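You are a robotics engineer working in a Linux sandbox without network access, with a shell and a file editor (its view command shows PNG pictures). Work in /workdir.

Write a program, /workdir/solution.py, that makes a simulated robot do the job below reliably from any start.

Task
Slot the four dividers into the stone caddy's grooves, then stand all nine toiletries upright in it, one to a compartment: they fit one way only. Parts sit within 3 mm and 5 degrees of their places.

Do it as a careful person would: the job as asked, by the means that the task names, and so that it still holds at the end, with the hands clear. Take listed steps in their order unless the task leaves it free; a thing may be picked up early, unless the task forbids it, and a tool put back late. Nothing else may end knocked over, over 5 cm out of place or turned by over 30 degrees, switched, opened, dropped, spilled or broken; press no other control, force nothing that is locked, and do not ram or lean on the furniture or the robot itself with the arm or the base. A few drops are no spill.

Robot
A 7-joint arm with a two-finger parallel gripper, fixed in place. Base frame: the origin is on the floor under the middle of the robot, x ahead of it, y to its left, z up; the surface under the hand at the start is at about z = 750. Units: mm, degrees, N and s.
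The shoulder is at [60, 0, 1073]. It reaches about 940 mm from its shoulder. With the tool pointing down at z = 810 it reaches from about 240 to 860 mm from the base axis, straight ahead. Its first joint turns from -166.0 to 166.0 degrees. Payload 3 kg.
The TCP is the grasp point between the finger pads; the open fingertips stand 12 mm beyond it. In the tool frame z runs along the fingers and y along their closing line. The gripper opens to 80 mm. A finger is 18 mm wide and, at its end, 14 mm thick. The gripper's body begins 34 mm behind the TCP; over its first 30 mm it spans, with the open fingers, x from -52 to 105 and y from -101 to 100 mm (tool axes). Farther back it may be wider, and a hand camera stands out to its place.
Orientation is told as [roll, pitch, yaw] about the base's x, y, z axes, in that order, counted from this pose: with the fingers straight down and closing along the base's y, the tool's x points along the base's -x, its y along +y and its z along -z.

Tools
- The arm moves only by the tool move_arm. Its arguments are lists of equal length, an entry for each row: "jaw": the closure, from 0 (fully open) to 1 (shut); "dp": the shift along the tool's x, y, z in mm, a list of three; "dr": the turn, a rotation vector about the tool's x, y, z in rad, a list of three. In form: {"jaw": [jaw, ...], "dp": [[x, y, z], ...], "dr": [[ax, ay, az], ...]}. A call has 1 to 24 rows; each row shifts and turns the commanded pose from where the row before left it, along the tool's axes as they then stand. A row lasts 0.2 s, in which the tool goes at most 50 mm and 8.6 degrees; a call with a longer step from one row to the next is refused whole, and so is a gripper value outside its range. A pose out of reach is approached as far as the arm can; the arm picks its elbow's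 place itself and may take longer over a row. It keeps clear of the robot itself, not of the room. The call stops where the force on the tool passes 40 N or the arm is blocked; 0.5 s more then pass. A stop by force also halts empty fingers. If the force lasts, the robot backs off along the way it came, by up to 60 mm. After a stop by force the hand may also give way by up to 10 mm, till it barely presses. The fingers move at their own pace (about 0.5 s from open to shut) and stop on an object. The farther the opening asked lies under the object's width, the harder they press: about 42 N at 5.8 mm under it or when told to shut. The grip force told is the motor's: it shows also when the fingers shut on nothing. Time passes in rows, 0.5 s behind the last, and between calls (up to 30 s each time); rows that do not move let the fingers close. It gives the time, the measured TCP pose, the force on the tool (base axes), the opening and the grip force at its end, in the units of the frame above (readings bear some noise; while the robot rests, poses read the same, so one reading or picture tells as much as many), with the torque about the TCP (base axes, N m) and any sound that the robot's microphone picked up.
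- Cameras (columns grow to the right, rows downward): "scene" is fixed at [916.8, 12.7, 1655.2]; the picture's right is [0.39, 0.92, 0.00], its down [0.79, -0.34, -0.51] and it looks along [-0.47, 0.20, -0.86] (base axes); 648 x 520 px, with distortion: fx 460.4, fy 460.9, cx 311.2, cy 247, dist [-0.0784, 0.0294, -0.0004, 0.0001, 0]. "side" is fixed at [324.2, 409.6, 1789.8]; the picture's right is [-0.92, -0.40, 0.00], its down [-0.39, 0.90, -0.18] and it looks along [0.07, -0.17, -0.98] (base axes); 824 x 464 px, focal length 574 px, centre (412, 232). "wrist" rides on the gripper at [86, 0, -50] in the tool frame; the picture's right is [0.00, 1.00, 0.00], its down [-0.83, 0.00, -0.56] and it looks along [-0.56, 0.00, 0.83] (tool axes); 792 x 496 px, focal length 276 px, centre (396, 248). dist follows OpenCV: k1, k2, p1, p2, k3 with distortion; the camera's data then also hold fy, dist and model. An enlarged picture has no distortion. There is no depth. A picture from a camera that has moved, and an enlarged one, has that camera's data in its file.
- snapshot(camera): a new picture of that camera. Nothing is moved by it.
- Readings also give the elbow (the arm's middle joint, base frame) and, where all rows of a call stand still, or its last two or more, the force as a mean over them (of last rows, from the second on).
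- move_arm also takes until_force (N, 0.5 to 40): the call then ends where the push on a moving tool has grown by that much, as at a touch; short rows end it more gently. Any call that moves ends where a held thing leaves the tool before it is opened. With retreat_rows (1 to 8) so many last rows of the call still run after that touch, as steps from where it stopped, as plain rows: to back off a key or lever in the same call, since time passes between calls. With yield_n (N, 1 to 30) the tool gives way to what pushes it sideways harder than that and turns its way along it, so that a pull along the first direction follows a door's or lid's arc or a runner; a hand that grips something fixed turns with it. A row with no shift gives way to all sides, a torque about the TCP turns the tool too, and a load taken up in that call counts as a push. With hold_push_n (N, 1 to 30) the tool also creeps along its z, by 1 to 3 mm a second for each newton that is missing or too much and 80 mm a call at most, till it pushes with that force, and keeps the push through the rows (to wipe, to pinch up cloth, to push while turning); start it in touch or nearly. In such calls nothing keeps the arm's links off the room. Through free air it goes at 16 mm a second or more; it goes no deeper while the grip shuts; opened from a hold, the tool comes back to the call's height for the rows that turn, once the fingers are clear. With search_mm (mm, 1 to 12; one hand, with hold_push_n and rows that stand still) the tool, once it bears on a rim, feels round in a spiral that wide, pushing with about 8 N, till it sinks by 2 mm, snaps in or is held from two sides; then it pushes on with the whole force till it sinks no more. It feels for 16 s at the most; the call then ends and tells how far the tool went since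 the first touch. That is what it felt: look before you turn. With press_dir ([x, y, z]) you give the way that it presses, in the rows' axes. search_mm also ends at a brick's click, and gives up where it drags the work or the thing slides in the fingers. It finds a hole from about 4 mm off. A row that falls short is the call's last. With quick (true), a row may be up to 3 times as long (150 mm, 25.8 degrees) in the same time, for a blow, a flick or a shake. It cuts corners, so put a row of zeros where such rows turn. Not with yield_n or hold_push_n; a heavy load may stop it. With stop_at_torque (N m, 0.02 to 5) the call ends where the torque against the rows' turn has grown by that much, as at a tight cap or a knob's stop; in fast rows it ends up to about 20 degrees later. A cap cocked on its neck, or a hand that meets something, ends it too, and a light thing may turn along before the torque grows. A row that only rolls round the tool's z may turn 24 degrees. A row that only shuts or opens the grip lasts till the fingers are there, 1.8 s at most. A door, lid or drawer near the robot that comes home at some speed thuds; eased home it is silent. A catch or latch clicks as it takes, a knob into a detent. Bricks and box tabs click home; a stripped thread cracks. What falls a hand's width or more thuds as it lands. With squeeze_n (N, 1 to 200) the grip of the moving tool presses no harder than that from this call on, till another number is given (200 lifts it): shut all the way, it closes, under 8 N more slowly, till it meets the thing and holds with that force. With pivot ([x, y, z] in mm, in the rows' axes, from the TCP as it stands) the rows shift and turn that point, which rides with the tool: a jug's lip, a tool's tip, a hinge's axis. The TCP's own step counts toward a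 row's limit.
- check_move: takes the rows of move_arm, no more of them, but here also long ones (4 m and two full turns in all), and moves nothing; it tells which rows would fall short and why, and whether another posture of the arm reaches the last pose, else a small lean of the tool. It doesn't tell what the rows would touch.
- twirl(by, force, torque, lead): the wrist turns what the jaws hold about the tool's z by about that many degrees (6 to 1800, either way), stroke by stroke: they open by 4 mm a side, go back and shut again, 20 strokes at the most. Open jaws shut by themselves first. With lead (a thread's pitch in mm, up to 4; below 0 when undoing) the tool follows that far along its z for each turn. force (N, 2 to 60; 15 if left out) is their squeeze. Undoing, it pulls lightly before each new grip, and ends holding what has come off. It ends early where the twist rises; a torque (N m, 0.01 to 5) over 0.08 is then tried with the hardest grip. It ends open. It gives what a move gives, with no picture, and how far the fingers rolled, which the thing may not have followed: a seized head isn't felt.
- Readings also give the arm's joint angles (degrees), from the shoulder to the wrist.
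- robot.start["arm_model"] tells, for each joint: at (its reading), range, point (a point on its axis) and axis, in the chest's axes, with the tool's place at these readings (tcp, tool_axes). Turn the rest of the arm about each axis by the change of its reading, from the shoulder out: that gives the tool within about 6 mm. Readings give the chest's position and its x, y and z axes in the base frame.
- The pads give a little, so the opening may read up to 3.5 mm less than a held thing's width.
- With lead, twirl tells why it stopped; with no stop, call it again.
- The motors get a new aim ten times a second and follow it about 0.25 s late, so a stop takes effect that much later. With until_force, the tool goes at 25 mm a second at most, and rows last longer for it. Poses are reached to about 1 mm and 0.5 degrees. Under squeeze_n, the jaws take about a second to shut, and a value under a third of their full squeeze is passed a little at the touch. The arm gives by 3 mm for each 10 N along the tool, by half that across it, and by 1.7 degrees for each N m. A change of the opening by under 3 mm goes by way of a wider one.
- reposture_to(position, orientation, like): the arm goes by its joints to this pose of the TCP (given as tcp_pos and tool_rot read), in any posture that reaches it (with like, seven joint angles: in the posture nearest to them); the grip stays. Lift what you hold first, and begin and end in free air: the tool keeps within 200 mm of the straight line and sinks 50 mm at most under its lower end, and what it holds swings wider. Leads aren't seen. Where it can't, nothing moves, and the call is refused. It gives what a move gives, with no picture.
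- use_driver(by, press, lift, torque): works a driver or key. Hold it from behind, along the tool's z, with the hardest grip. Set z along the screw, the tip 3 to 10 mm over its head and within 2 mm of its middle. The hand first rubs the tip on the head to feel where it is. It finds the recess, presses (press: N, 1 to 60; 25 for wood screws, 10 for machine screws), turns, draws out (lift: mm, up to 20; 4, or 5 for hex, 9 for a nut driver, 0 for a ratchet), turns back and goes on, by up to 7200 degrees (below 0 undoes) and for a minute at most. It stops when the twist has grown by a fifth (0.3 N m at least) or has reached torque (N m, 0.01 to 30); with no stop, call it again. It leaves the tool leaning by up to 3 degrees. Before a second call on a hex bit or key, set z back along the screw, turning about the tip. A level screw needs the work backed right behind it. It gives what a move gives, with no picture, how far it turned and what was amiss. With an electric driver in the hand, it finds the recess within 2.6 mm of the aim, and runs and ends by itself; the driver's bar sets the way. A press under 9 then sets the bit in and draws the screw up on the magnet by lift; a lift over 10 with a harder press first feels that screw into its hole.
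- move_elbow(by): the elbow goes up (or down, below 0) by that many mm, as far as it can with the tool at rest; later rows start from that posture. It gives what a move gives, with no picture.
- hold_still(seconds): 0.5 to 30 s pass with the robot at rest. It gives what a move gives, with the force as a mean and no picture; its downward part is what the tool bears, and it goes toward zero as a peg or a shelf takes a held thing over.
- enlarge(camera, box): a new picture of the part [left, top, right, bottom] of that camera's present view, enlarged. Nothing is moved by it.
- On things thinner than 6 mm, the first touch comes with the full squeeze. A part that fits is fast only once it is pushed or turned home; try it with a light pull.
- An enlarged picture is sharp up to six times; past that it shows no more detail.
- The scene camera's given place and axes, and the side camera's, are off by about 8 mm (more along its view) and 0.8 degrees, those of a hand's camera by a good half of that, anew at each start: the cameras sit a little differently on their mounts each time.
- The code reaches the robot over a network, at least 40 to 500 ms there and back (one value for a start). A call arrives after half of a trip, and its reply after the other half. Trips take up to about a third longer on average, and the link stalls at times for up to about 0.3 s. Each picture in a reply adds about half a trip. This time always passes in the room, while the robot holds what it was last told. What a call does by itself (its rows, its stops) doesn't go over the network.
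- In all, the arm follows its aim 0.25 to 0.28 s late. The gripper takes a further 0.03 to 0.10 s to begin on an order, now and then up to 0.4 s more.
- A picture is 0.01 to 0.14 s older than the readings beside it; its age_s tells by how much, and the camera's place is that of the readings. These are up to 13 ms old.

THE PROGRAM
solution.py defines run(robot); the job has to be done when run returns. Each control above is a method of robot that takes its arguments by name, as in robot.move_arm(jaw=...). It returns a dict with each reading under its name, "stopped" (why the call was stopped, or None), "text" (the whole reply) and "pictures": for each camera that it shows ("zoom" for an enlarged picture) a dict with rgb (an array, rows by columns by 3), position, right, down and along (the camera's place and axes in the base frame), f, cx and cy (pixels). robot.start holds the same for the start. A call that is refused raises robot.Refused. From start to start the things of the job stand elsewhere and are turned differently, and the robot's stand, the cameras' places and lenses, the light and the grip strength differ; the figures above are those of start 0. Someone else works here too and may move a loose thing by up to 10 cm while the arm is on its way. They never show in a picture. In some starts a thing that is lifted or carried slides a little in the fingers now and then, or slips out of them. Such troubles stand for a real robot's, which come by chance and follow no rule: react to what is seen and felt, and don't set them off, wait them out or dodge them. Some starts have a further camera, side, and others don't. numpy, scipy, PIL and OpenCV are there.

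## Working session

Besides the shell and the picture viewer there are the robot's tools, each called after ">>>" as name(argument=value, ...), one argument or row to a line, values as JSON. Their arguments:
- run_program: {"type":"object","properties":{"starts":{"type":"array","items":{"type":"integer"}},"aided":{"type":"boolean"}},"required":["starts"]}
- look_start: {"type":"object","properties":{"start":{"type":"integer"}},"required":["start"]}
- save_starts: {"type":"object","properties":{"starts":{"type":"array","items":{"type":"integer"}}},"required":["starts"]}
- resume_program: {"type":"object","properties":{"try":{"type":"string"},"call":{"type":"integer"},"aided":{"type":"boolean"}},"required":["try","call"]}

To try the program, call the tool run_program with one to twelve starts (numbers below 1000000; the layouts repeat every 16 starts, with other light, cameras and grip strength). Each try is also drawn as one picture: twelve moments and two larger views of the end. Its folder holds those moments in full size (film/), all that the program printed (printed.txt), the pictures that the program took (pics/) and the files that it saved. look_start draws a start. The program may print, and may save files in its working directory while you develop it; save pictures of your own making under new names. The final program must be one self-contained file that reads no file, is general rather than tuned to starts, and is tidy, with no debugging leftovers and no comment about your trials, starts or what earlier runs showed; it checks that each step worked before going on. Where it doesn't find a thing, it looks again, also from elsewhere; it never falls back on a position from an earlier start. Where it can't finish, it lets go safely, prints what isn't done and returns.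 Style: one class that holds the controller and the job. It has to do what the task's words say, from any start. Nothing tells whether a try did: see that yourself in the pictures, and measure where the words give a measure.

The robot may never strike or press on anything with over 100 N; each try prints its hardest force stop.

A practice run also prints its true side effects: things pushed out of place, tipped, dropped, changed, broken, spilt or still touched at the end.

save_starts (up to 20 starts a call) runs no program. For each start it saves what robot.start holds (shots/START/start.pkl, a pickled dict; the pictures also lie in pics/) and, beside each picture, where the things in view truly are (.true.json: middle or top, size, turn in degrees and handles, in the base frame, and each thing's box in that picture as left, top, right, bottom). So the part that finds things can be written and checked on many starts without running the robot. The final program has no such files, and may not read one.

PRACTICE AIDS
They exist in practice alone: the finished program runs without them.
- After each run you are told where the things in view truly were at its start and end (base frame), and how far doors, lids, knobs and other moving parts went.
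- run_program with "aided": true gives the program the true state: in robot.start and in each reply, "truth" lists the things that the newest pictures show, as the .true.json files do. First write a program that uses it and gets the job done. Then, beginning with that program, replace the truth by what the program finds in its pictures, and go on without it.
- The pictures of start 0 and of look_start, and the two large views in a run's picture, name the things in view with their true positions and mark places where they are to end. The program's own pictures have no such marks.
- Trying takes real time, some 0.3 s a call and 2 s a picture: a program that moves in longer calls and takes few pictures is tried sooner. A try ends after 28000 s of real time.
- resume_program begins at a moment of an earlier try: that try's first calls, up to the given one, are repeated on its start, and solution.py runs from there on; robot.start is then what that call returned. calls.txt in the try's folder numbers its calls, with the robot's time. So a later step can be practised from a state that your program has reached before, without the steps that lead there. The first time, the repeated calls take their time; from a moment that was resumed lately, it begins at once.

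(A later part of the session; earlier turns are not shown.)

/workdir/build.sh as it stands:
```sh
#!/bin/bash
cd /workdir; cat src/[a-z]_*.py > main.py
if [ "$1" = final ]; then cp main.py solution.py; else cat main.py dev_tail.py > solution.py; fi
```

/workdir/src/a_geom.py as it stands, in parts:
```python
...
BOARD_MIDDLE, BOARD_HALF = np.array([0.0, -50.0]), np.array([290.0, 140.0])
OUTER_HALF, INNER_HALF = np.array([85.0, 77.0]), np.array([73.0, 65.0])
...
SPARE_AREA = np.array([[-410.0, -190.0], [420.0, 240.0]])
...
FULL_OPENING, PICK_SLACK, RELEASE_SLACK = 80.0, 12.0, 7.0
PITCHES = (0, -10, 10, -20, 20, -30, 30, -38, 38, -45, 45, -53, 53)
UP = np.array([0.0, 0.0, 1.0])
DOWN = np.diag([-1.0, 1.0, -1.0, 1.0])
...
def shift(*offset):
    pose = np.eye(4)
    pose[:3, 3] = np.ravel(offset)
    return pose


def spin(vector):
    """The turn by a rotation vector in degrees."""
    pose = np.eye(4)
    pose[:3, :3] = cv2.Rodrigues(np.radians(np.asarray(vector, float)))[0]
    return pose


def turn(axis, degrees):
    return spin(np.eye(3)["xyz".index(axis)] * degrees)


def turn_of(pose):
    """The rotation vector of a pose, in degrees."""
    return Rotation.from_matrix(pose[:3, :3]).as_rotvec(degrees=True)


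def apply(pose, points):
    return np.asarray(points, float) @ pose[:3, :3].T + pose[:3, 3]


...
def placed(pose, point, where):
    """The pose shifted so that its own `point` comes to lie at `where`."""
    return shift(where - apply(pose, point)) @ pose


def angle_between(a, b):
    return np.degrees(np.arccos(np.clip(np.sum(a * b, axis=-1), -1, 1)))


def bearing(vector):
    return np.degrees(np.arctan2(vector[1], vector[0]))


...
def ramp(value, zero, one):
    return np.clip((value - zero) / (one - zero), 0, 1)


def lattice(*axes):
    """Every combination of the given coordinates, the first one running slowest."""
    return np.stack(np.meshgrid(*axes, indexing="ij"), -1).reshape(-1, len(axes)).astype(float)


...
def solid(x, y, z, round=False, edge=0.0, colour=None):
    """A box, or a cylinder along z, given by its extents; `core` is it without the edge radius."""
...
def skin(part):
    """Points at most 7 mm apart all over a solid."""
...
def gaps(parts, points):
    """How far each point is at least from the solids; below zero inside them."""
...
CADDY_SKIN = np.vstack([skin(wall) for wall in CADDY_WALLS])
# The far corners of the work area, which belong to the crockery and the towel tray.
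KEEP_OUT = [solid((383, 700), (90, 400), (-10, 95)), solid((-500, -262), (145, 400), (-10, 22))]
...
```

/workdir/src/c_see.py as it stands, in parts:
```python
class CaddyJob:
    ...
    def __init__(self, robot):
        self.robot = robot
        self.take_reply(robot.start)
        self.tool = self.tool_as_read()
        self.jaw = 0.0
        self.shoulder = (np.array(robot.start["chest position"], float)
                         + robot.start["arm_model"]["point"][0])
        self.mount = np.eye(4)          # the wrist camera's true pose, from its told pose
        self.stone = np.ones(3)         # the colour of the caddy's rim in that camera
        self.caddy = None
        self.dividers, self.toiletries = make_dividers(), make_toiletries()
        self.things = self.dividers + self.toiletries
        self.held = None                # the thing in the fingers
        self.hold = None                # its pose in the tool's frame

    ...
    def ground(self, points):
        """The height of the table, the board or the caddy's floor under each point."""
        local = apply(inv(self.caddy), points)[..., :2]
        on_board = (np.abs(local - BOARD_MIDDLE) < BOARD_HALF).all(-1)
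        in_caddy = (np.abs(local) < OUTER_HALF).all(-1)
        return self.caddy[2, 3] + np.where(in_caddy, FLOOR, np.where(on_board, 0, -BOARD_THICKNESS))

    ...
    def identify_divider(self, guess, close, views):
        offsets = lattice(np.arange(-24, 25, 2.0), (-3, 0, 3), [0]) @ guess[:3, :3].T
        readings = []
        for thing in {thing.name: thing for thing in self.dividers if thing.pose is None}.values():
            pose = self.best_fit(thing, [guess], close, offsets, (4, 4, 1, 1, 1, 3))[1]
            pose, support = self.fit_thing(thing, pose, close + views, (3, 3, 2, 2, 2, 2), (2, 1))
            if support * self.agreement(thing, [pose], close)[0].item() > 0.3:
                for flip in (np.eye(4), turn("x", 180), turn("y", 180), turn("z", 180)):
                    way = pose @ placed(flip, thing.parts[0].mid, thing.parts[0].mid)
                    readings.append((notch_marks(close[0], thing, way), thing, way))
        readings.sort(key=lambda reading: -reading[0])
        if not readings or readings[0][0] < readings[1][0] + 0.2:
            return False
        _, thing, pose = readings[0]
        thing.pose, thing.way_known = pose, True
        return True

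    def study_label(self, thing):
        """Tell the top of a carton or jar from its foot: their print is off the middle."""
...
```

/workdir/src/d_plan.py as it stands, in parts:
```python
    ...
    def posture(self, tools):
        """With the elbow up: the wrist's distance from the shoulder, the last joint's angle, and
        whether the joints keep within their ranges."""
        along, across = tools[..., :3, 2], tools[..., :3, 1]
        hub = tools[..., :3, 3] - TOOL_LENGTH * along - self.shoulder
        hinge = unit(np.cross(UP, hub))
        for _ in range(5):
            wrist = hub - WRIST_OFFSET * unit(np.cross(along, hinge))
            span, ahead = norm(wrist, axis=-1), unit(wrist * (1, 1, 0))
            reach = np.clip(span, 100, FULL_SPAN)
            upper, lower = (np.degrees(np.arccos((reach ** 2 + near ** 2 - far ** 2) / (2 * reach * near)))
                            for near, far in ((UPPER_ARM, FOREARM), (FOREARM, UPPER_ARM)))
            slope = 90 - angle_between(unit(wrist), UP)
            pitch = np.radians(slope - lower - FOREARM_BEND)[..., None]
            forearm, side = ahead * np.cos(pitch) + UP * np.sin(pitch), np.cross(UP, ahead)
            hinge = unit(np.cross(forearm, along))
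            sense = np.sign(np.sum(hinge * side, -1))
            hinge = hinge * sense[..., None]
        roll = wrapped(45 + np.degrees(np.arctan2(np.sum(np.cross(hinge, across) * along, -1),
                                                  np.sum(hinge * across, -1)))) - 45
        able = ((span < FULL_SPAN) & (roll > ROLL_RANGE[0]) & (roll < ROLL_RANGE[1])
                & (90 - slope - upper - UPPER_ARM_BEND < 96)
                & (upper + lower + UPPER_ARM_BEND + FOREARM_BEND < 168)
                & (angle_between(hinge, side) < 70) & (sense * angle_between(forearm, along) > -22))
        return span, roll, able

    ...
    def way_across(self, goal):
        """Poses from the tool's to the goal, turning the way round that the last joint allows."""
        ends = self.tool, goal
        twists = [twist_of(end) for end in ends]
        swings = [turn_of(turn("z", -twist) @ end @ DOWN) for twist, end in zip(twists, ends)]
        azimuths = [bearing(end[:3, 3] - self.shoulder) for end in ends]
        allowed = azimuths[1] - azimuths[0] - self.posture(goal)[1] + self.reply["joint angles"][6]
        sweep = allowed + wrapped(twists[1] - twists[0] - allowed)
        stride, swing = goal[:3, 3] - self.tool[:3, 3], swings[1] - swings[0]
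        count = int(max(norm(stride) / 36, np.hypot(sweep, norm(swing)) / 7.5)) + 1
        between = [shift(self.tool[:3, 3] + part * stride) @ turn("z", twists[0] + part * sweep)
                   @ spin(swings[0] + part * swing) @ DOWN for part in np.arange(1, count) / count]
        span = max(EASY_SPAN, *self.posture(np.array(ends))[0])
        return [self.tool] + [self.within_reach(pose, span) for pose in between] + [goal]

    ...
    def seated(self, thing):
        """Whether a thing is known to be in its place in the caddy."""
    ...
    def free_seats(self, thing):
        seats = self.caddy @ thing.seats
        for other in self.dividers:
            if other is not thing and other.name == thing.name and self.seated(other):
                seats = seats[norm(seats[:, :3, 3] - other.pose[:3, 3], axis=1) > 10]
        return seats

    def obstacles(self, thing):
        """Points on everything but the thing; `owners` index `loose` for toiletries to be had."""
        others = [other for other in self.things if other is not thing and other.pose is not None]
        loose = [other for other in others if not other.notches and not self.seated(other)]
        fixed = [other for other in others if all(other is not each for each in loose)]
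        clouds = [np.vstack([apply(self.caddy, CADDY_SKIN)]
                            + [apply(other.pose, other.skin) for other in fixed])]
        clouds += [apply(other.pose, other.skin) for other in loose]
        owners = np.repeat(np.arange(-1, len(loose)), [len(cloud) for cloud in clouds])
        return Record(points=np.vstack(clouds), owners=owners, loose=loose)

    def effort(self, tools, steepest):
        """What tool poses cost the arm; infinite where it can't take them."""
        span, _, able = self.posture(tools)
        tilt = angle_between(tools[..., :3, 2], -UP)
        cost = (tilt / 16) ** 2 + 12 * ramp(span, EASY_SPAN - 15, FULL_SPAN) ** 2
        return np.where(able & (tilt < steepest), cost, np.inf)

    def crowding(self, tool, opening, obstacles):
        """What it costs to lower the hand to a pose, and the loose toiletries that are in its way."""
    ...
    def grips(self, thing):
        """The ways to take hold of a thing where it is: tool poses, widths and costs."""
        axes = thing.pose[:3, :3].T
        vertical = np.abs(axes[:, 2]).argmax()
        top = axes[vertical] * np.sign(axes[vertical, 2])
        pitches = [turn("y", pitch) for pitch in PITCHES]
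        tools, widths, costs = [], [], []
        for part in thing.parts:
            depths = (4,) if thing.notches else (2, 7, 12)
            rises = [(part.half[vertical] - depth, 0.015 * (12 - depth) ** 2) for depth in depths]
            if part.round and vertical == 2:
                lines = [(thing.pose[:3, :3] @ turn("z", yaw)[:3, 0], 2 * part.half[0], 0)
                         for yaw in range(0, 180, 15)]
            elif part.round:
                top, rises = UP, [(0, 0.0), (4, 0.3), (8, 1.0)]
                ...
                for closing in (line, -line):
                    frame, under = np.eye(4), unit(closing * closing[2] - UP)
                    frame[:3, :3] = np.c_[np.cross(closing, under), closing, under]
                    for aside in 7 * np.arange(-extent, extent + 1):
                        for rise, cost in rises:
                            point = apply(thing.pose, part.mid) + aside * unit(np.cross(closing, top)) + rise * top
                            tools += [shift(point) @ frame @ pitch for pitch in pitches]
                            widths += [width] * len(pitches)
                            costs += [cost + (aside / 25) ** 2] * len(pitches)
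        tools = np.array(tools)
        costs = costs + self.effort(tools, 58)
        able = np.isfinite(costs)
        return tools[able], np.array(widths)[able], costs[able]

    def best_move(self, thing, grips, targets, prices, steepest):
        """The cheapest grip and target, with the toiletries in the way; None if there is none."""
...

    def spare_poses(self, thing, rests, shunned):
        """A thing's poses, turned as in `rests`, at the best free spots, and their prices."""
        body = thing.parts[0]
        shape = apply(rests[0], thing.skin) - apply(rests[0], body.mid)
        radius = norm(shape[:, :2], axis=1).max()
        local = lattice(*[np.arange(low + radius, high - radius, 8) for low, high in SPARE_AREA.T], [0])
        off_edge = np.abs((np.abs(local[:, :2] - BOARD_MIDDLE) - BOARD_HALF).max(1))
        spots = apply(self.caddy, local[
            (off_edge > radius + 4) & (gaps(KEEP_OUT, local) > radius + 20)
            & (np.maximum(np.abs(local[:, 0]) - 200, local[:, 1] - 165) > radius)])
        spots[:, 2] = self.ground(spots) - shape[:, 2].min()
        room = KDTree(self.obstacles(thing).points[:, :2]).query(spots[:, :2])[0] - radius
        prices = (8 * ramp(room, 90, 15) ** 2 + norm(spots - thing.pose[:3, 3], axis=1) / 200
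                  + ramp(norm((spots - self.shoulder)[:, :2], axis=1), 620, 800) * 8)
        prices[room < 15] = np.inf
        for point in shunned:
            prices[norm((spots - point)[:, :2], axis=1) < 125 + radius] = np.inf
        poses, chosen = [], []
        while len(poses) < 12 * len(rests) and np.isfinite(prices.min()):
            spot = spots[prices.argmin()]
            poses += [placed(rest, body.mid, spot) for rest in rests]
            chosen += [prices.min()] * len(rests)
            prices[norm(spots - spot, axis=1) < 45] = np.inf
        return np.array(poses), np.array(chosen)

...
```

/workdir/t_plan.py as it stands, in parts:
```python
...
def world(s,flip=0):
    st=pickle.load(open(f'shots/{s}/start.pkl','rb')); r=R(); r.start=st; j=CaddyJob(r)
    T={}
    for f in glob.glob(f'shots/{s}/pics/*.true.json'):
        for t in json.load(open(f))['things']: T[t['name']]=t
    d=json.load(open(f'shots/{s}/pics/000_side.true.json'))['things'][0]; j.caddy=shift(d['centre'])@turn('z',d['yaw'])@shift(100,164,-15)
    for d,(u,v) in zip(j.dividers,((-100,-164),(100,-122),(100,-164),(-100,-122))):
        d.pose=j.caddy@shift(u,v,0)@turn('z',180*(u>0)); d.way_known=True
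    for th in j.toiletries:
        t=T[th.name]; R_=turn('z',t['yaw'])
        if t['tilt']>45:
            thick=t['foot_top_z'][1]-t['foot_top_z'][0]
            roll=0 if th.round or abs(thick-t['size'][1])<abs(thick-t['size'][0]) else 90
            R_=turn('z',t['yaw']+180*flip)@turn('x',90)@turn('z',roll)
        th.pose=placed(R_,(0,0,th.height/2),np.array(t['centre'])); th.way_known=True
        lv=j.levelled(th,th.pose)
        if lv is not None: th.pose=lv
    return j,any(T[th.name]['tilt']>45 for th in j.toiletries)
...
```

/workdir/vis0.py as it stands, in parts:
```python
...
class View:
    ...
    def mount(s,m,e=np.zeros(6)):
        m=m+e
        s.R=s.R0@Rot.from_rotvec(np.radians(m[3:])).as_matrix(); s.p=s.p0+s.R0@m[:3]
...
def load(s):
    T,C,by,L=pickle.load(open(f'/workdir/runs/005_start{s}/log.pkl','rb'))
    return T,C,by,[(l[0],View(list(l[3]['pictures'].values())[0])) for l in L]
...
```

```bash
cd /workdir && python3 - <<'EOF'
s=open('src/d_plan.py').read()
s=s.replace("""            sense = np.sign(np.sum(hinge * side, -1))
""","""            sense = np.sign(np.sum(hinge * side, -1) + 0.3)
""")
s=s.replace("""        able = ((span""","""        bend, swivel = sense * angle_between(forearm, along), angle_between(hinge, side)
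        able = ((span""")
s=s.replace("""                & (angle_between(hinge, side) < 70) & (sense * angle_between(forearm, along) > -22))""","""                & (bend > -22) & (swivel < 50 + 50 * ramp(bend, 10, 35)))""")
open('src/d_plan.py','w').write(s)
EOF
./build.sh; python3 - <<'EOF'
import sys; sys.path.insert(0,'/workdir')
from t_plan import *
j,_=world(9); th=j.toiletries[1]
for o in j.things:
    if o is not th: o.pose=None
up=[turn('z',y) for y in range(0,360,30)]
for dist in (450,550,650,750):
    row=[]
    for yaw in range(0,360,30):
        th.pose=placed(turn('z',180+20+yaw)@turn('y',90),(0,0,32),j.shoulder*(1,1,0)+apply(turn('z',20),(dist,0,0)))
        th.pose[2,3]=j.ground(th.pose[:3,3])+12.5
        g=j.grips(th); ok=[]
        for t,w,c in zip(*g):
            h=inv(t)@th.pose
            if 44<angle_between(t[:3,2],-UP) and t[2,0]>0 and h[2,2]<0: ok.append(c)
        row.append('%4.0f'%min(ok,default=np.inf))
    print(dist,row)
EOF
python3 t_plan.py 0 1 2 3 4 5 6 7 > /tmp/a.txt 2>&1 & python3 t_plan.py 8 9 10 11 12 13 14 15 > /tmp/b.txt 2>&1; wait; cat /tmp/a.txt /tmp/b.txt | cut -c1-420
```

```text
450 [' inf', ' inf', '   8', '   8', '   8', '   8', '   8', '   8', '   8', '   8', '   8', ' inf']
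550 [' inf', ' inf', '   8', '   8', '   8', '   8', '   8', '   8', '   8', '   8', '   8', ' inf']
650 [' inf', ' inf', '   8', '   8', '   8', '  11', ' inf', '  12', '   8', '   8', '   8', ' inf']
750 ['   8', ' inf', '   8', '   8', ' inf', ' inf', ' inf', ' inf', ' inf', '   8', '   8', ' inf']
0 0 moves 13 3s worst 0.9 
1 0 moves 12 4s worst 0.7 long  c15 t0/0 s473/541; short c8 t20/20 s460/679; NOWAY rose water bottle
1 1 moves 12 4s worst 0.8 long  c15 t0/0 s473/541; short c8 t20/20 s460/679; NOWAY rose water bottle
2 0 moves 13 3s worst 0.6 long  c1 t0/0 s469/661!1/26(sp465); cotto c16 t30/30 s710/658; rose  c4 t20/20 s689/543
3 0 moves 13 3s worst 0.5 
4 0 moves 13 3s worst 0.5 
5 0 moves 16 4s worst 0.9 talc ->[-248  -60] c5 t0/0 s575/456; cold  c13 t30/30 s693/593; talc ->[ 240 -148] c6 t0/0 s456/594; lip b->[-310 -178] c18 t45/45 s409/373!7/27(sp404); nail  c6 t20/20 s699/628; rose  c9 t20/20 s707/503
5 1 moves 21 6s worst 0.9 talc ->[-248  -60] c5 t0/0 s575/456; cold  c13 t30/30 s693/593; lip b->[-350 -131]L c1 t0/0 s366/377; lip b->[-352 -129]L c1 t0/0 s392/392; lip b->[-352 -129]L c1 t0/0 s392/392; lip b->[-352 -129]L c1 t0/0 s392/392; lip b->[-352 -129]L c1 t0/0 s392/392; lip b->[-352 -129]L c1 t0/0 s392/392; lip b->[-352 -129]L c1 t0/0 s392/392; lip b->[-352 -129]L c1 t0/0 s392/392; nail  c6 t20/20 s699/628; 
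6 0 moves 15 4s worst 0.8 talc ->[ 240 -140] c2 t0/0 s398/529; scent->[-257 -157] c18 t45/45 s513/473
6 1 moves 15 3s worst 0.4 scent->[282 184]L c14 t10/10 s294/701; scent->[ 231 -125] c18 t45/45 s691/522!1/27(sp697)!2/23(sp673)
7 0 moves 20 8s worst 0.7 cold  c15 t20/20 s708/570; cotto->[-323 -113]L c8 t20/20 s696/485; cotto->[-340  -77]L c1 t0/0 s495/495; cotto->[-341  -77]L c0 t0/0 s495/495; cotto->[-341  -77]L c0 t0/0 s495/495; cotto->[-341  -77]L c0 t0/0 s495/495; cotto->[-341  -77]L c0 t0/0 s495/495; cotto->[-341  -77]L c0 t0/0 s495/495; cotto->[-341  -77]L c0 t0/0 s495/495
7 1 moves 14 4s worst 0.9 cold  c15 t20/20 s708/570; cotto->[-369 -157] c21 t45/45 s690/604
8 0 moves 12 2s worst 0.5 NOWAY rose water bottle
8 1 moves 12 3s worst 0.5 NOWAY rose water bottle
9 0 moves 21 8s worst 1.0 talc ->[-376 -132] c2 t0/0 s562/427; scent->[-257 -149] c1 t0/0 s374/375; scent->[-257 -149] c1 t0/0 s375/375; scent->[-257 -149] c1 t0/0 s375/375; scent->[-257 -149] c1 t0/0 s375/375; scent->[-257 -149] c1 t0/0 s375/375; scent->[-257 -149] c1 t0/0 s375/375; scent->[-257 -149] c1 t0/0 s375/375; scent->[-257 -149] c1 t0/0 s375/375
9 1 moves 21 7s worst 1.2 talc ->[-376 -132] c2 t0/0 s562/427; talc ->[ 240 -140] c3 t0/0 s427/529; lip b->[-353    0]L c2 t10/10 s528/541; lip b->[-354    0]L c1 t0/0 s521/519; lip b->[-354    0]L c1 t0/0 s519/519; lip b->[-354    0]L c1 t0/0 s519/519; lip b->[-354    0]L c1 t0/0 s519/519; lip b->[-354    0]L c1 t0/0 s519/519; lip b->[-354    0]L c1 t0/0 s519/519
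10 0 moves 15 2s worst 0.4 soap  c13 t20/20 s672/684; cotto c15 t30/30 s707/632; nail ->[ 230 -158] c34 t45/45 s718/567!2/7(sp712); nail  c1 t10/10 s679/674!2/12(sp681); rose ->[-235 -151] c23 t38/38 s712/439!5/11(sp704); rose  c0 t0/0 s514/648!2/24(sp548)
Traceback (most recent call last):
  File "/workdir/t_plan.py", line 37, in <module>
    t=time.time(); m=j.next_move(th); worst=max(worst,time.time()-t)
                     ~~~~~~~~~~~^^^^
  File "/workdir/main.py", line 1251, in next_move
    move = self.plan(thing, self.grips(thing), shunned)
  File "/workdir/main.py", line 1246, in plan
    move = self.best_move(thing, grips, *self.spare_poses(thing, lying, shunned), 58)
                                         ~~~~~~~~~~~~~~~~^^^^^^^^^^^^^^^^^^^^^^^
  File "/workdir/main.py", line 1226, in spare_poses
    while len(poses) < 12 * len(rests) and np.isfinite(prices.min()):
                                                       ~~~~~~~~~~^^
ValueError: zero-size array to reduction operation minimum which has no identity
```

```bash
cd /workdir && python3 - <<'EOF'
s=open('src/d_plan.py').read()
a=s.index('    def spare_poses'); 
s=s[:a]+'''    def spare_poses(self, thing, rest, shunned):
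        """Poses for a thing, turned from `rest` about the vertical, at the best free spots, and
        their prices.  A thing that is in the way has to go well clear of the `shunned` points."""
        middle = np.array([0, 0, thing.height / 2])
        shape = apply(rest, thing.skin) - apply(rest, middle)
        radius = norm(shape[:, :2], axis=1).max()
        local = lattice(*[np.arange(low + radius, high - radius, 8) for low, high in SPARE_AREA.T], [0])
        off_edge = np.abs((np.abs(local[:, :2] - BOARD_MIDDLE) - BOARD_HALF).max(1))
        off_caddy = (np.abs(local[:, :2]) - OUTER_HALF).max(1)
        spots = apply(self.caddy, local)
        spots[:, 2] = self.ground(spots) - shape[:, 2].min()
        room = KDTree(self.obstacles(thing).points[:, :2]).query(spots[:, :2])[0] - radius
        prices = (8 * ramp(room, 110, 15) ** 2 + norm(spots - thing.pose[:3, 3], axis=1) / 200
                  + 8 * ramp(norm((spots - self.shoulder)[:, :2], axis=1), 620, 800)
                  + 4 * ramp(local[:, 1] - radius, -140, -190))
        prices[(room < 15) | (off_edge < radius + 4) | (gaps(KEEP_OUT, local) < radius + 20)
               | (off_caddy < radius + (110 if len(shunned) else 15))] = np.inf
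        for point in shunned:
            prices[norm((spots - point)[:, :2], axis=1) < 125 + radius] = np.inf
        poses, chosen = [], []
        while len(poses) < 180 and np.isfinite(prices.min()):
            spot = spots[prices.argmin()]
            poses += [placed(turn("z", yaw) @ rest, middle, spot) for yaw in range(0, 360, 30)]
            chosen += [prices.min()] * 12
            prices[norm(spots - spot, axis=1) < 50] = np.inf
        return np.array(poses), np.array(chosen)

    def relaying(self, thing, grips, shunned):
        """A move that lays a lying thing where the hand has room to stand it up."""
        rolls = [turn("x", 90) @ turn("z", roll) for roll in range(0, 360, 15 if thing.round else 90)]
        poses, prices = self.spare_poses(thing, max(rolls, key=lambda rest: rest[2, :3] @ thing.pose[2, :3]), shunned)
        obstacles = self.obstacles(thing)
        for index, pose in enumerate(poses if not len(shunned) else ()):
            tool = (shift(apply(pose, (0, 0, thing.height - 12)) + 8 * UP)
                    @ turn("z", bearing(pose[:3, 2])) @ turn("y", 45) @ DOWN)
            prices[index] += self.effort(tool, 58) + self.crowding(tool, 60, obstacles)[0]
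            if norm(pose[:3] - thing.pose[:3]) < 20:
                prices[index] = np.inf
        return self.best_move(thing, grips, poses, prices + 40, 58)

    def plan(self, thing, grips, shunned=()):
        """A move into the caddy.  Failing that, or if there are points to shun, one that stands
        the thing at a spare spot, or that lays it down better."""
        if thing.way_known and not len(shunned):
            move = self.best_move(thing, grips, self.free_seats(thing), 0, 32)
            if move is not None:
                return move
        moves = [self.best_move(thing, grips, *self.spare_poses(thing, np.eye(4), shunned), 58)]
        if abs(thing.pose[2, 2]) < 0.5 and not thing.notches and (not moves[0] or moves[0].cost > 40):
            moves.append(self.relaying(thing, grips, shunned))
        return min(filter(None, moves), key=lambda move: move.cost, default=None)

    def next_move(self, thing, shunned=(), depth=3):
        """The move that brings a thing on, or first one that clears the way for it."""
        move = self.plan(thing, self.grips(thing), shunned)
        if move is None or not move.blockers:
            return move
        shunned = [*shunned, thing.pose[:3, 3], move.target[:3, 3]]
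        for blocker in move.blockers if depth else ():
            clearing = self.next_move(blocker, shunned, depth - 1)
            if clearing is not None:
                return clearing
        return None
'''
s=s.replace('''        between = [shift(self.tool[:3, 3] + part * stride) @ turn("z", twists[0] + part * sweep)
                   @ spin(swings[0] + part * swing) @ DOWN for part in np.arange(1, count) / count]
''','''        between = []
        for part in np.arange(1, count) / count:
            lean = 1 - ramp(abs(sweep), 15, 60) * ramp(abs(part - 0.5), 0.5, 0.25)
            between.append(shift(self.tool[:3, 3] + part * stride) @ turn("z", twists[0] + part * sweep)
                           @ spin(lean * (swings[0] + part * swing)) @ DOWN)
''')
s=s.replace('''        clouds = [np.vstack([apply(self.caddy, CADDY_SKIN)]
''','''        clouds = [np.vstack([apply(self.caddy, CADDY_SKIN), *self.racks]
''')
s=s.replace('''        pitches = [turn("y", pitch) for pitch in PITCHES]
''','''        pitches = [turn("y", pitch) @ shift(0, 0, -short) for pitch, short in PITCHES]
''')
s=s.replace('''costs += [cost + (aside / 25) ** 2] * len(pitches)''','''costs += [cost + (aside / 25) ** 2 + short / 2 for _, short in PITCHES]''')
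open('src/d_plan.py','w').write(s)
s=open('src/a_geom.py').read()
s=s.replace('''PITCHES = (0, -10, 10, -20, 20, -30, 30, -38, 38, -45, 45, -53, 53)
''','''# Grips: how far the tool leans about its closing line, and how far it stops short.
PITCHES = [(pitch, 0) for pitch in (0, -10, 10, -20, 20, -30, 30, -38, 38, -45, 45, -53, 53)]
PITCHES += [(-50, 5), (50, 5)]
''')
s=s.replace('''# The far corners''','''RACK_SKIN = np.vstack([skin(solid((s * 43, s * 58), (-11, 11), (0, 12))) for s in (-1, 1)])
# The far corners''')
open('src/a_geom.py','w').write(s)
s=open('src/c_see.py').read()
s=s.replace('''        self.held = None     ''','''        self.racks = []                 # points on the racks that the dividers were found in
        self.held = None     ''')
s=s.replace('''        thing.pose, thing.way_known = pose, True
''','''        thing.pose, thing.way_known = pose, True
        if len(self.racks) < len(self.dividers) and not self.seated(thing):
            self.racks.append(apply(guess @ shift(apply(inv(guess), pose[:3, 3]) * (1, 1, 0)), RACK_SKIN))
''')
open('src/c_see.py','w').write(s)
s=open('t_plan.py').read()
s=s.replace("d.way_known=True\n","d.way_known=True; j.racks.append(apply(d.pose,RACK_SKIN))\n",1)
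open('t_plan.py','w').write(s)
EOF
./build.sh; python3 t_plan.py 0 1 2 3 4 5 6 7 > /tmp/a.txt 2>&1 & python3 t_plan.py 8 9 10 11 12 13 14 15 > /tmp/b.txt 2>&1; wait; cat /tmp/a.txt /tmp/b.txt | cut -c1-380
```

```text
0 0 moves 13 4s worst 0.7 
1 0 moves 15 6s worst 0.8 long  c16 t10/10 s469/551; short c14 t20/20 s458/672; rose ->[339 -34]L c63 t20/20 s704/669; rose ->[-355  -55] c21 t45/45 s661/657
1 1 moves 15 5s worst 0.8 long  c16 t10/10 s469/551; short c14 t20/20 s458/672; rose ->[ 388 -120]L c73 t20/20 s701/698; rose ->[ 253 -111] c26 t38/52 s704/632
2 0 moves 13 3s worst 0.6 long  c1 t0/0 s469/661!1/26(sp465); short c14 t0/0 s525/693; cotto c16 t30/30 s710/658; rose  c4 t20/20 s689/543
3 0 moves 13 2s worst 0.5 
4 0 moves 13 3s worst 0.5 
5 0 moves 16 5s worst 1.1 talc ->[-248  -60] c6 t0/0 s575/456; cold  c13 t30/30 s693/593; lip b->[ 226 -109]L c60 t0/0 s364/617; lip b->[ 242 -130] c22 t45/45 s660/585; nail  c6 t20/20 s699/628; rose  c9 t20/20 s707/503
5 1 moves 16 5s worst 1.2 talc ->[-248  -60] c6 t0/0 s575/456; cold  c13 t30/30 s693/593; lip b->[-198  203]L c59 t0/0 s366/694; lip b->[-214 -138] c24 t45/45 s652/386; nail  c6 t20/20 s699/628; rose  c9 t20/20 s707/503
6 0 moves 15 5s worst 1.0 scent->[181  33]L c56 t0/0 s326/621; scent->[ 255 -117] c20 t45/45 s634/542
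6 1 moves 15 5s worst 0.8 scent->[201  44]L c56 t0/0 s319/601; scent->[ 255 -117] c20 t45/45 s586/542
7 0 moves 15 5s worst 0.8 cold  c15 t20/20 s708/570; cotto->[266 -91]L c62 t20/20 s696/626; cotto->[231 -21] c23 t45/45 s688/660
7 1 moves 14 4s worst 0.8 cold  c15 t20/20 s708/570; cotto->[247 -45] c23 t45/45 s690/653
8 0 moves 15 4s worst 0.5 rose ->[199  -7]L c68 t20/20 s704/698; rose ->[-355  -95] c20 t45/45 s629/659
8 1 moves 15 3s worst 0.5 rose ->[403 -84]L c71 t30/30 s708/655; rose ->[-331  -63] c21 t45/45 s654/686
9 0 moves 17 7s worst 1.7 talc ->[-376 -124] c5 t0/0 s562/435; talc ->[ 384 -108] c9 t0/0 s435/654; lip b->[-384  -51]L c52 t10/10 s523/561; lip b->[-382  -50] c20 t45/45 s703/660
9 1 moves 17 7s worst 1.5 talc ->[-376 -124] c5 t0/0 s562/435; talc ->[ 384 -108] c9 t0/0 s435/654; lip b->[-384 -107]L c52 t10/10 s528/485; lip b->[-390 -106] c19 t45/45 s650/609
10 0 moves 15 3s worst 0.5 soap  c13 t20/20 s672/684; cotto c15 t30/30 s707/632; nail ->[206  -6] c37 t45/45 s718/685!1/24(sp719); nail  c19 t30/30 s711/619; rose ->[-251 -119] c26 t38/38 s712/451!2/10(sp704); rose  c0 t0/0 s546/648!1/28(sp558)
11 0 moves 15 5s worst 1.5 hair ->[-161   -7]L c50 t0/0 s496/528; hair ->[-216    4] c18 t45/45 s606/654
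11 1 moves 14 4s worst 0.8 hair ->[-392  -52] c18 t45/45 s516/479
12 0 moves 13 3s worst 0.4 short c15 t20/20 s479/668; cotto c6 t20/20 s703/621
13 0 moves 14 3s worst 0.3 long  c7 t20/20 s491/677; short c11 t10/10 s515/695; rose ->[-331 -103] c19 t30/30 s698/499; cold  c23 t30/30 s717/665
14 0 moves 15 4s worst 0.9 talc ->[-248  -60] c5 t0/0 s619/505; nail ->[-386   10] c32 t45/45 s714/695
15 0 moves 14 3s worst 0.5 cotto c12 t20/20 s708/662; hair ->[-384 -108] c18 t45/45 s664/515
15 1 moves 15 4s worst 0.8 cotto c12 t20/20 s708/662; hair ->[-161   24]L c54 t0/0 s681/633; hair ->[-320  -92] c18 t45/45 s629/526
```

```bash
cd /workdir
cat > dev_tail.py <<'EOF'


# ================= development only =================
import sys, pickle, time, os, traceback
np.set_printoptions(precision=1, suppress=True, linewidth=200)
def pack(o):
    o = dict(o)
    if 'pictures' in o:
        o['pictures'] = {k: dict(p, rgb=cv2.imencode('.png', np.asarray(p['rgb']))[1]) for k, p in o['pictures'].items()}
    return o
def unpack(o):
    o = dict(o)
    if 'pictures' in o:
        o['pictures'] = {k: dict(p, rgb=cv2.imdecode(p['rgb'], 1)) for k, p in o['pictures'].items()}
    return o
class Proxy:
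    def __init__(s, robot, replay=None, upto=0):
        s.robot = robot; s.n = 0; s.pics = 0; s.truth = None; s.old = []; s.t = 0; s.upto = upto
        if replay:
            with open(replay, 'rb') as f:
                while True:
                    try: s.old.append(pickle.load(f))
                    except Exception: break
        s.start = unpack(s.old[0][2]) if replay else robot.start
        s.Refused = robot.Refused if robot else ValueError
        s.f = open('rec.pkl', 'wb') if robot else None
        s.save('start', {}, s.start)
    def save(s, name, k, o):
        if s.f: pickle.dump((name, k, pack(o)), s.f); s.f.flush()
    def __getattr__(s, name):
        def call(**k):
            s.n += 1
            if s.n <= s.upto:
                if s.n >= len(s.old) or s.old[s.n][0] != name: raise SystemExit('replay diverged at %d %s' % (s.n, name))
                o = unpack(s.old[s.n][2])
            else: o = getattr(s.robot, name)(**k)
            s.save(name, k, o); s.t = o.get('time', s.t)
            if o.get('pictures'): s.pics += 1; s.truth = o.get('truth', s.truth)
            if o.get('stopped'): print('   #%d STOP' % s.n, str(o['stopped'])[:150], 'F', o.get('force'), 'w', o.get('width'))
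            if 'sound' in o and o['sound']: print('   #%d SOUND' % s.n, o['sound'])
            return o
        return call
class Dev(CaddyJob):
    def loc(s, th, pose=None):
        pose = th.pose if pose is None else pose
        if pose is None: return 'None'
        m = apply(pose, (0, 0, th.height / 2)); l = inv(s.caddy) @ pose
        txt = '%s tilt %.1f yaw %.1f' % (l[:3, 3], angle_between(pose[:3, 2], UP), bearing(l[:3, 0]))
        T = s.robot.truth; T = T['things'] if isinstance(T, dict) else T
        c = [t for t in T or [] if t['name'] == th.name]
        if c:
            t = min(c, key=lambda t: norm(m - t['centre'])); txt += ' ERR %s ttilt %s' % (m - t['centre'], t['tilt'])
        return txt
    def say(s, *a): print('#%d p%d t%.0f' % (s.robot.n, s.robot.pics, s.robot.t), *a, flush=True)
    def calibrate(s, S):
        r = super().calibrate(S); s.say('calib', len(S), '%.2f' % r, s.mount[:3, 3], s.caddy[:3, 3], '%.2f' % bearing(s.caddy[:3, 0])); return r
    def survey(s):
        s.quiet = []; super().survey(); s.say('survey', ' '.join(s.quiet)); s.quiet = None
        for th in s.things:
            if not s.seated(th): print('     ', th.name, s.loc(th))
    quiet = None
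    def find_toiletry(s, th, views, *a):
        m = super().find_toiletry(th, views, *a)
        if s.quiet is not None: s.quiet.append('F:%s=%.2f' % (th.name[:4], m))
        return m
    def refit(s, th, views, radius):
        m, p = super().refit(th, views, radius)
        if s.quiet is not None: s.quiet.append('%s=%.2f' % (th.name[:4], m))
        elif radius > 3 or m < 0.4 or s.seated(th): s.say('  refit', th.name, '%.2f' % m, s.loc(th, p))
        return m, p
    def pick_up(s, m):
        a, b = m.thing.pose @ inv(m.hold), m.target @ inv(m.hold)
        s.say('MOVE', m.thing.name, 'to', apply(inv(s.caddy), m.target[:3, 3]), 'cost %.1f tilt %.0f/%.0f w %.0f' % (m.cost, angle_between(a[:3, 2], -UP), angle_between(b[:3, 2], -UP), m.width), 'tcp', inv(m.hold)[:3, 3])
        return super().pick_up(m)
    def measure_hold(s):
        old = s.hold; m = super().measure_hold()
        s.say('  hold %.2f' % m, 'd', (s.hold - old)[:3, 3], turn_of(s.hold @ inv(old)), 'w', s.width, s.loc(s.held)); return m
    def lower(s, t):
        r = super().lower(t); s.say('  lower left %.1f' % r, 'F', s.force - s.idle_force, 'T', s.reply['ft_torque']); return r
    def study_label(s, th):
        super().study_label(th); s.say('label', th.name, th.way_known, s.loc(th))
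def run(robot):
    out = sys.stdout; sys.stdout = open('out.txt', 'w', buffering=1); t0 = time.time()
    resume = open('/workdir/resume.txt').read().split() if os.path.exists('/workdir/resume.txt') else None
    p = Proxy(robot, *((resume[0], int(resume[1])) if resume else ()))
    try: Dev(p).run()
    except BaseException: traceback.print_exc(file=sys.stdout)
    print('calls', p.n, 'pics', p.pics, 'sim', p.t, 'real %.0f cpu %.0f' % (time.time() - t0, time.process_time()))
    sys.stdout.close(); sys.stdout = out
    L = open('out.txt').read().splitlines()
    print('\n'.join(l[:150] for l in L if l.startswith(('Setback', 'Done', 'Not ', 'There', 'calls', 'Trace')))[-900:])
EOF
./build.sh
```

```text
(no output)
```

>>> run_program(
  starts=[0],
  aided=true,
)

```text
start 0: the program ran to its end; ended at 940 s after 612 calls; force stops 0; side effects: none; picture: runs/007_start0/film.png
truly, at the start (base frame, mm): long divider middle [382.0, 227.0, 774.0], turned -45.0 degrees; short divider middle [524.0, 86.0, 774.0], turned 135.0 degrees; long divider middle [554.0, 115.0, 774.0], turned 135.0 degrees; short divider middle [412.0, 257.0, 774.0], turned -45.0 degrees; cold cream jar middle [797.0, 97.0, 784.0], turned -45.0 degrees; lip balm middle [268.0, 333.0, 791.0], turned -24.0 degrees; soap carton middle [337.0, 346.0, 794.0], turned 79.0 degrees; cotton bud box middle [661.0, 132.0, 799.0], turned 130.0 degrees; nail polish middle [722.0, 41.0, 799.0], turned 134.0 degrees; scent bottle middle [382.0, 439.0, 804.0], turned 110.0 degrees; rose water bottle middle [772.0, 173.0, 810.0], turned -22.0 degrees; talc tin middle [495.0, 410.0, 816.0], turned -40.0 degrees; hair oil bottle middle [297.0, 516.0, 810.0], turned 166.0 degrees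; right wardrobe door middle [108.0, 802.0, 1231.0], turned to 0.0 degrees (shut 0.0, open 86.0)
truly, at the end (base frame, mm): long divider middle [544.0, 247.0, 784.0], turned -45.0 degrees; short divider middle [596.0, 245.0, 784.0], turned 45.0 degrees; long divider middle [575.0, 278.0, 784.0], turned -45.0 degrees; short divider middle [551.0, 290.0, 784.0], turned 45.0 degrees; cold cream jar middle [601.0, 295.0, 794.0], turned -27.0 degrees; lip balm middle [574.0, 197.0, 801.0], turned -56.0 degrees; soap carton middle [635.0, 259.0, 804.0], turned 135.0 degrees; cotton bud box middle [560.0, 334.0, 809.0], turned 134.0 degrees; nail polish middle [599.0, 223.0, 809.0], turned 138.0 degrees; scent bottle middle [497.0, 272.0, 814.0], turned 137.0 degrees; rose water bottle middle [537.0, 233.0, 820.0], turned -45.0 degrees; talc tin middle [566.0, 258.0, 826.0], turned -45.0 degrees; hair oil bottle middle [525.0, 299.0, 829.0], turned 152.0 degrees; stone caddy middle [569.0, 272.0, 779.0], turned -45.0 degrees; black work board middle [533.0, 237.0, 760.0], turned -45.0 degrees; mug middle [965.0, 46.0, 797.0], turned -80.0 degrees
truly, parts that move: right wardrobe door turns from 0 (shut) to 86 (open) degrees: 0 at the start, 0 to 0 on the way, 0 at the end
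Setback: the hair oil bottle doesn't go into its place.
Setback: the hair oil bottle doesn't go into its place.
Setback: the hair oil bottle doesn't go into its place.
Done: four dividers and nine toiletries are in the caddy.
calls 612 pics 199 sim 939.5 real 692 cpu 48
```

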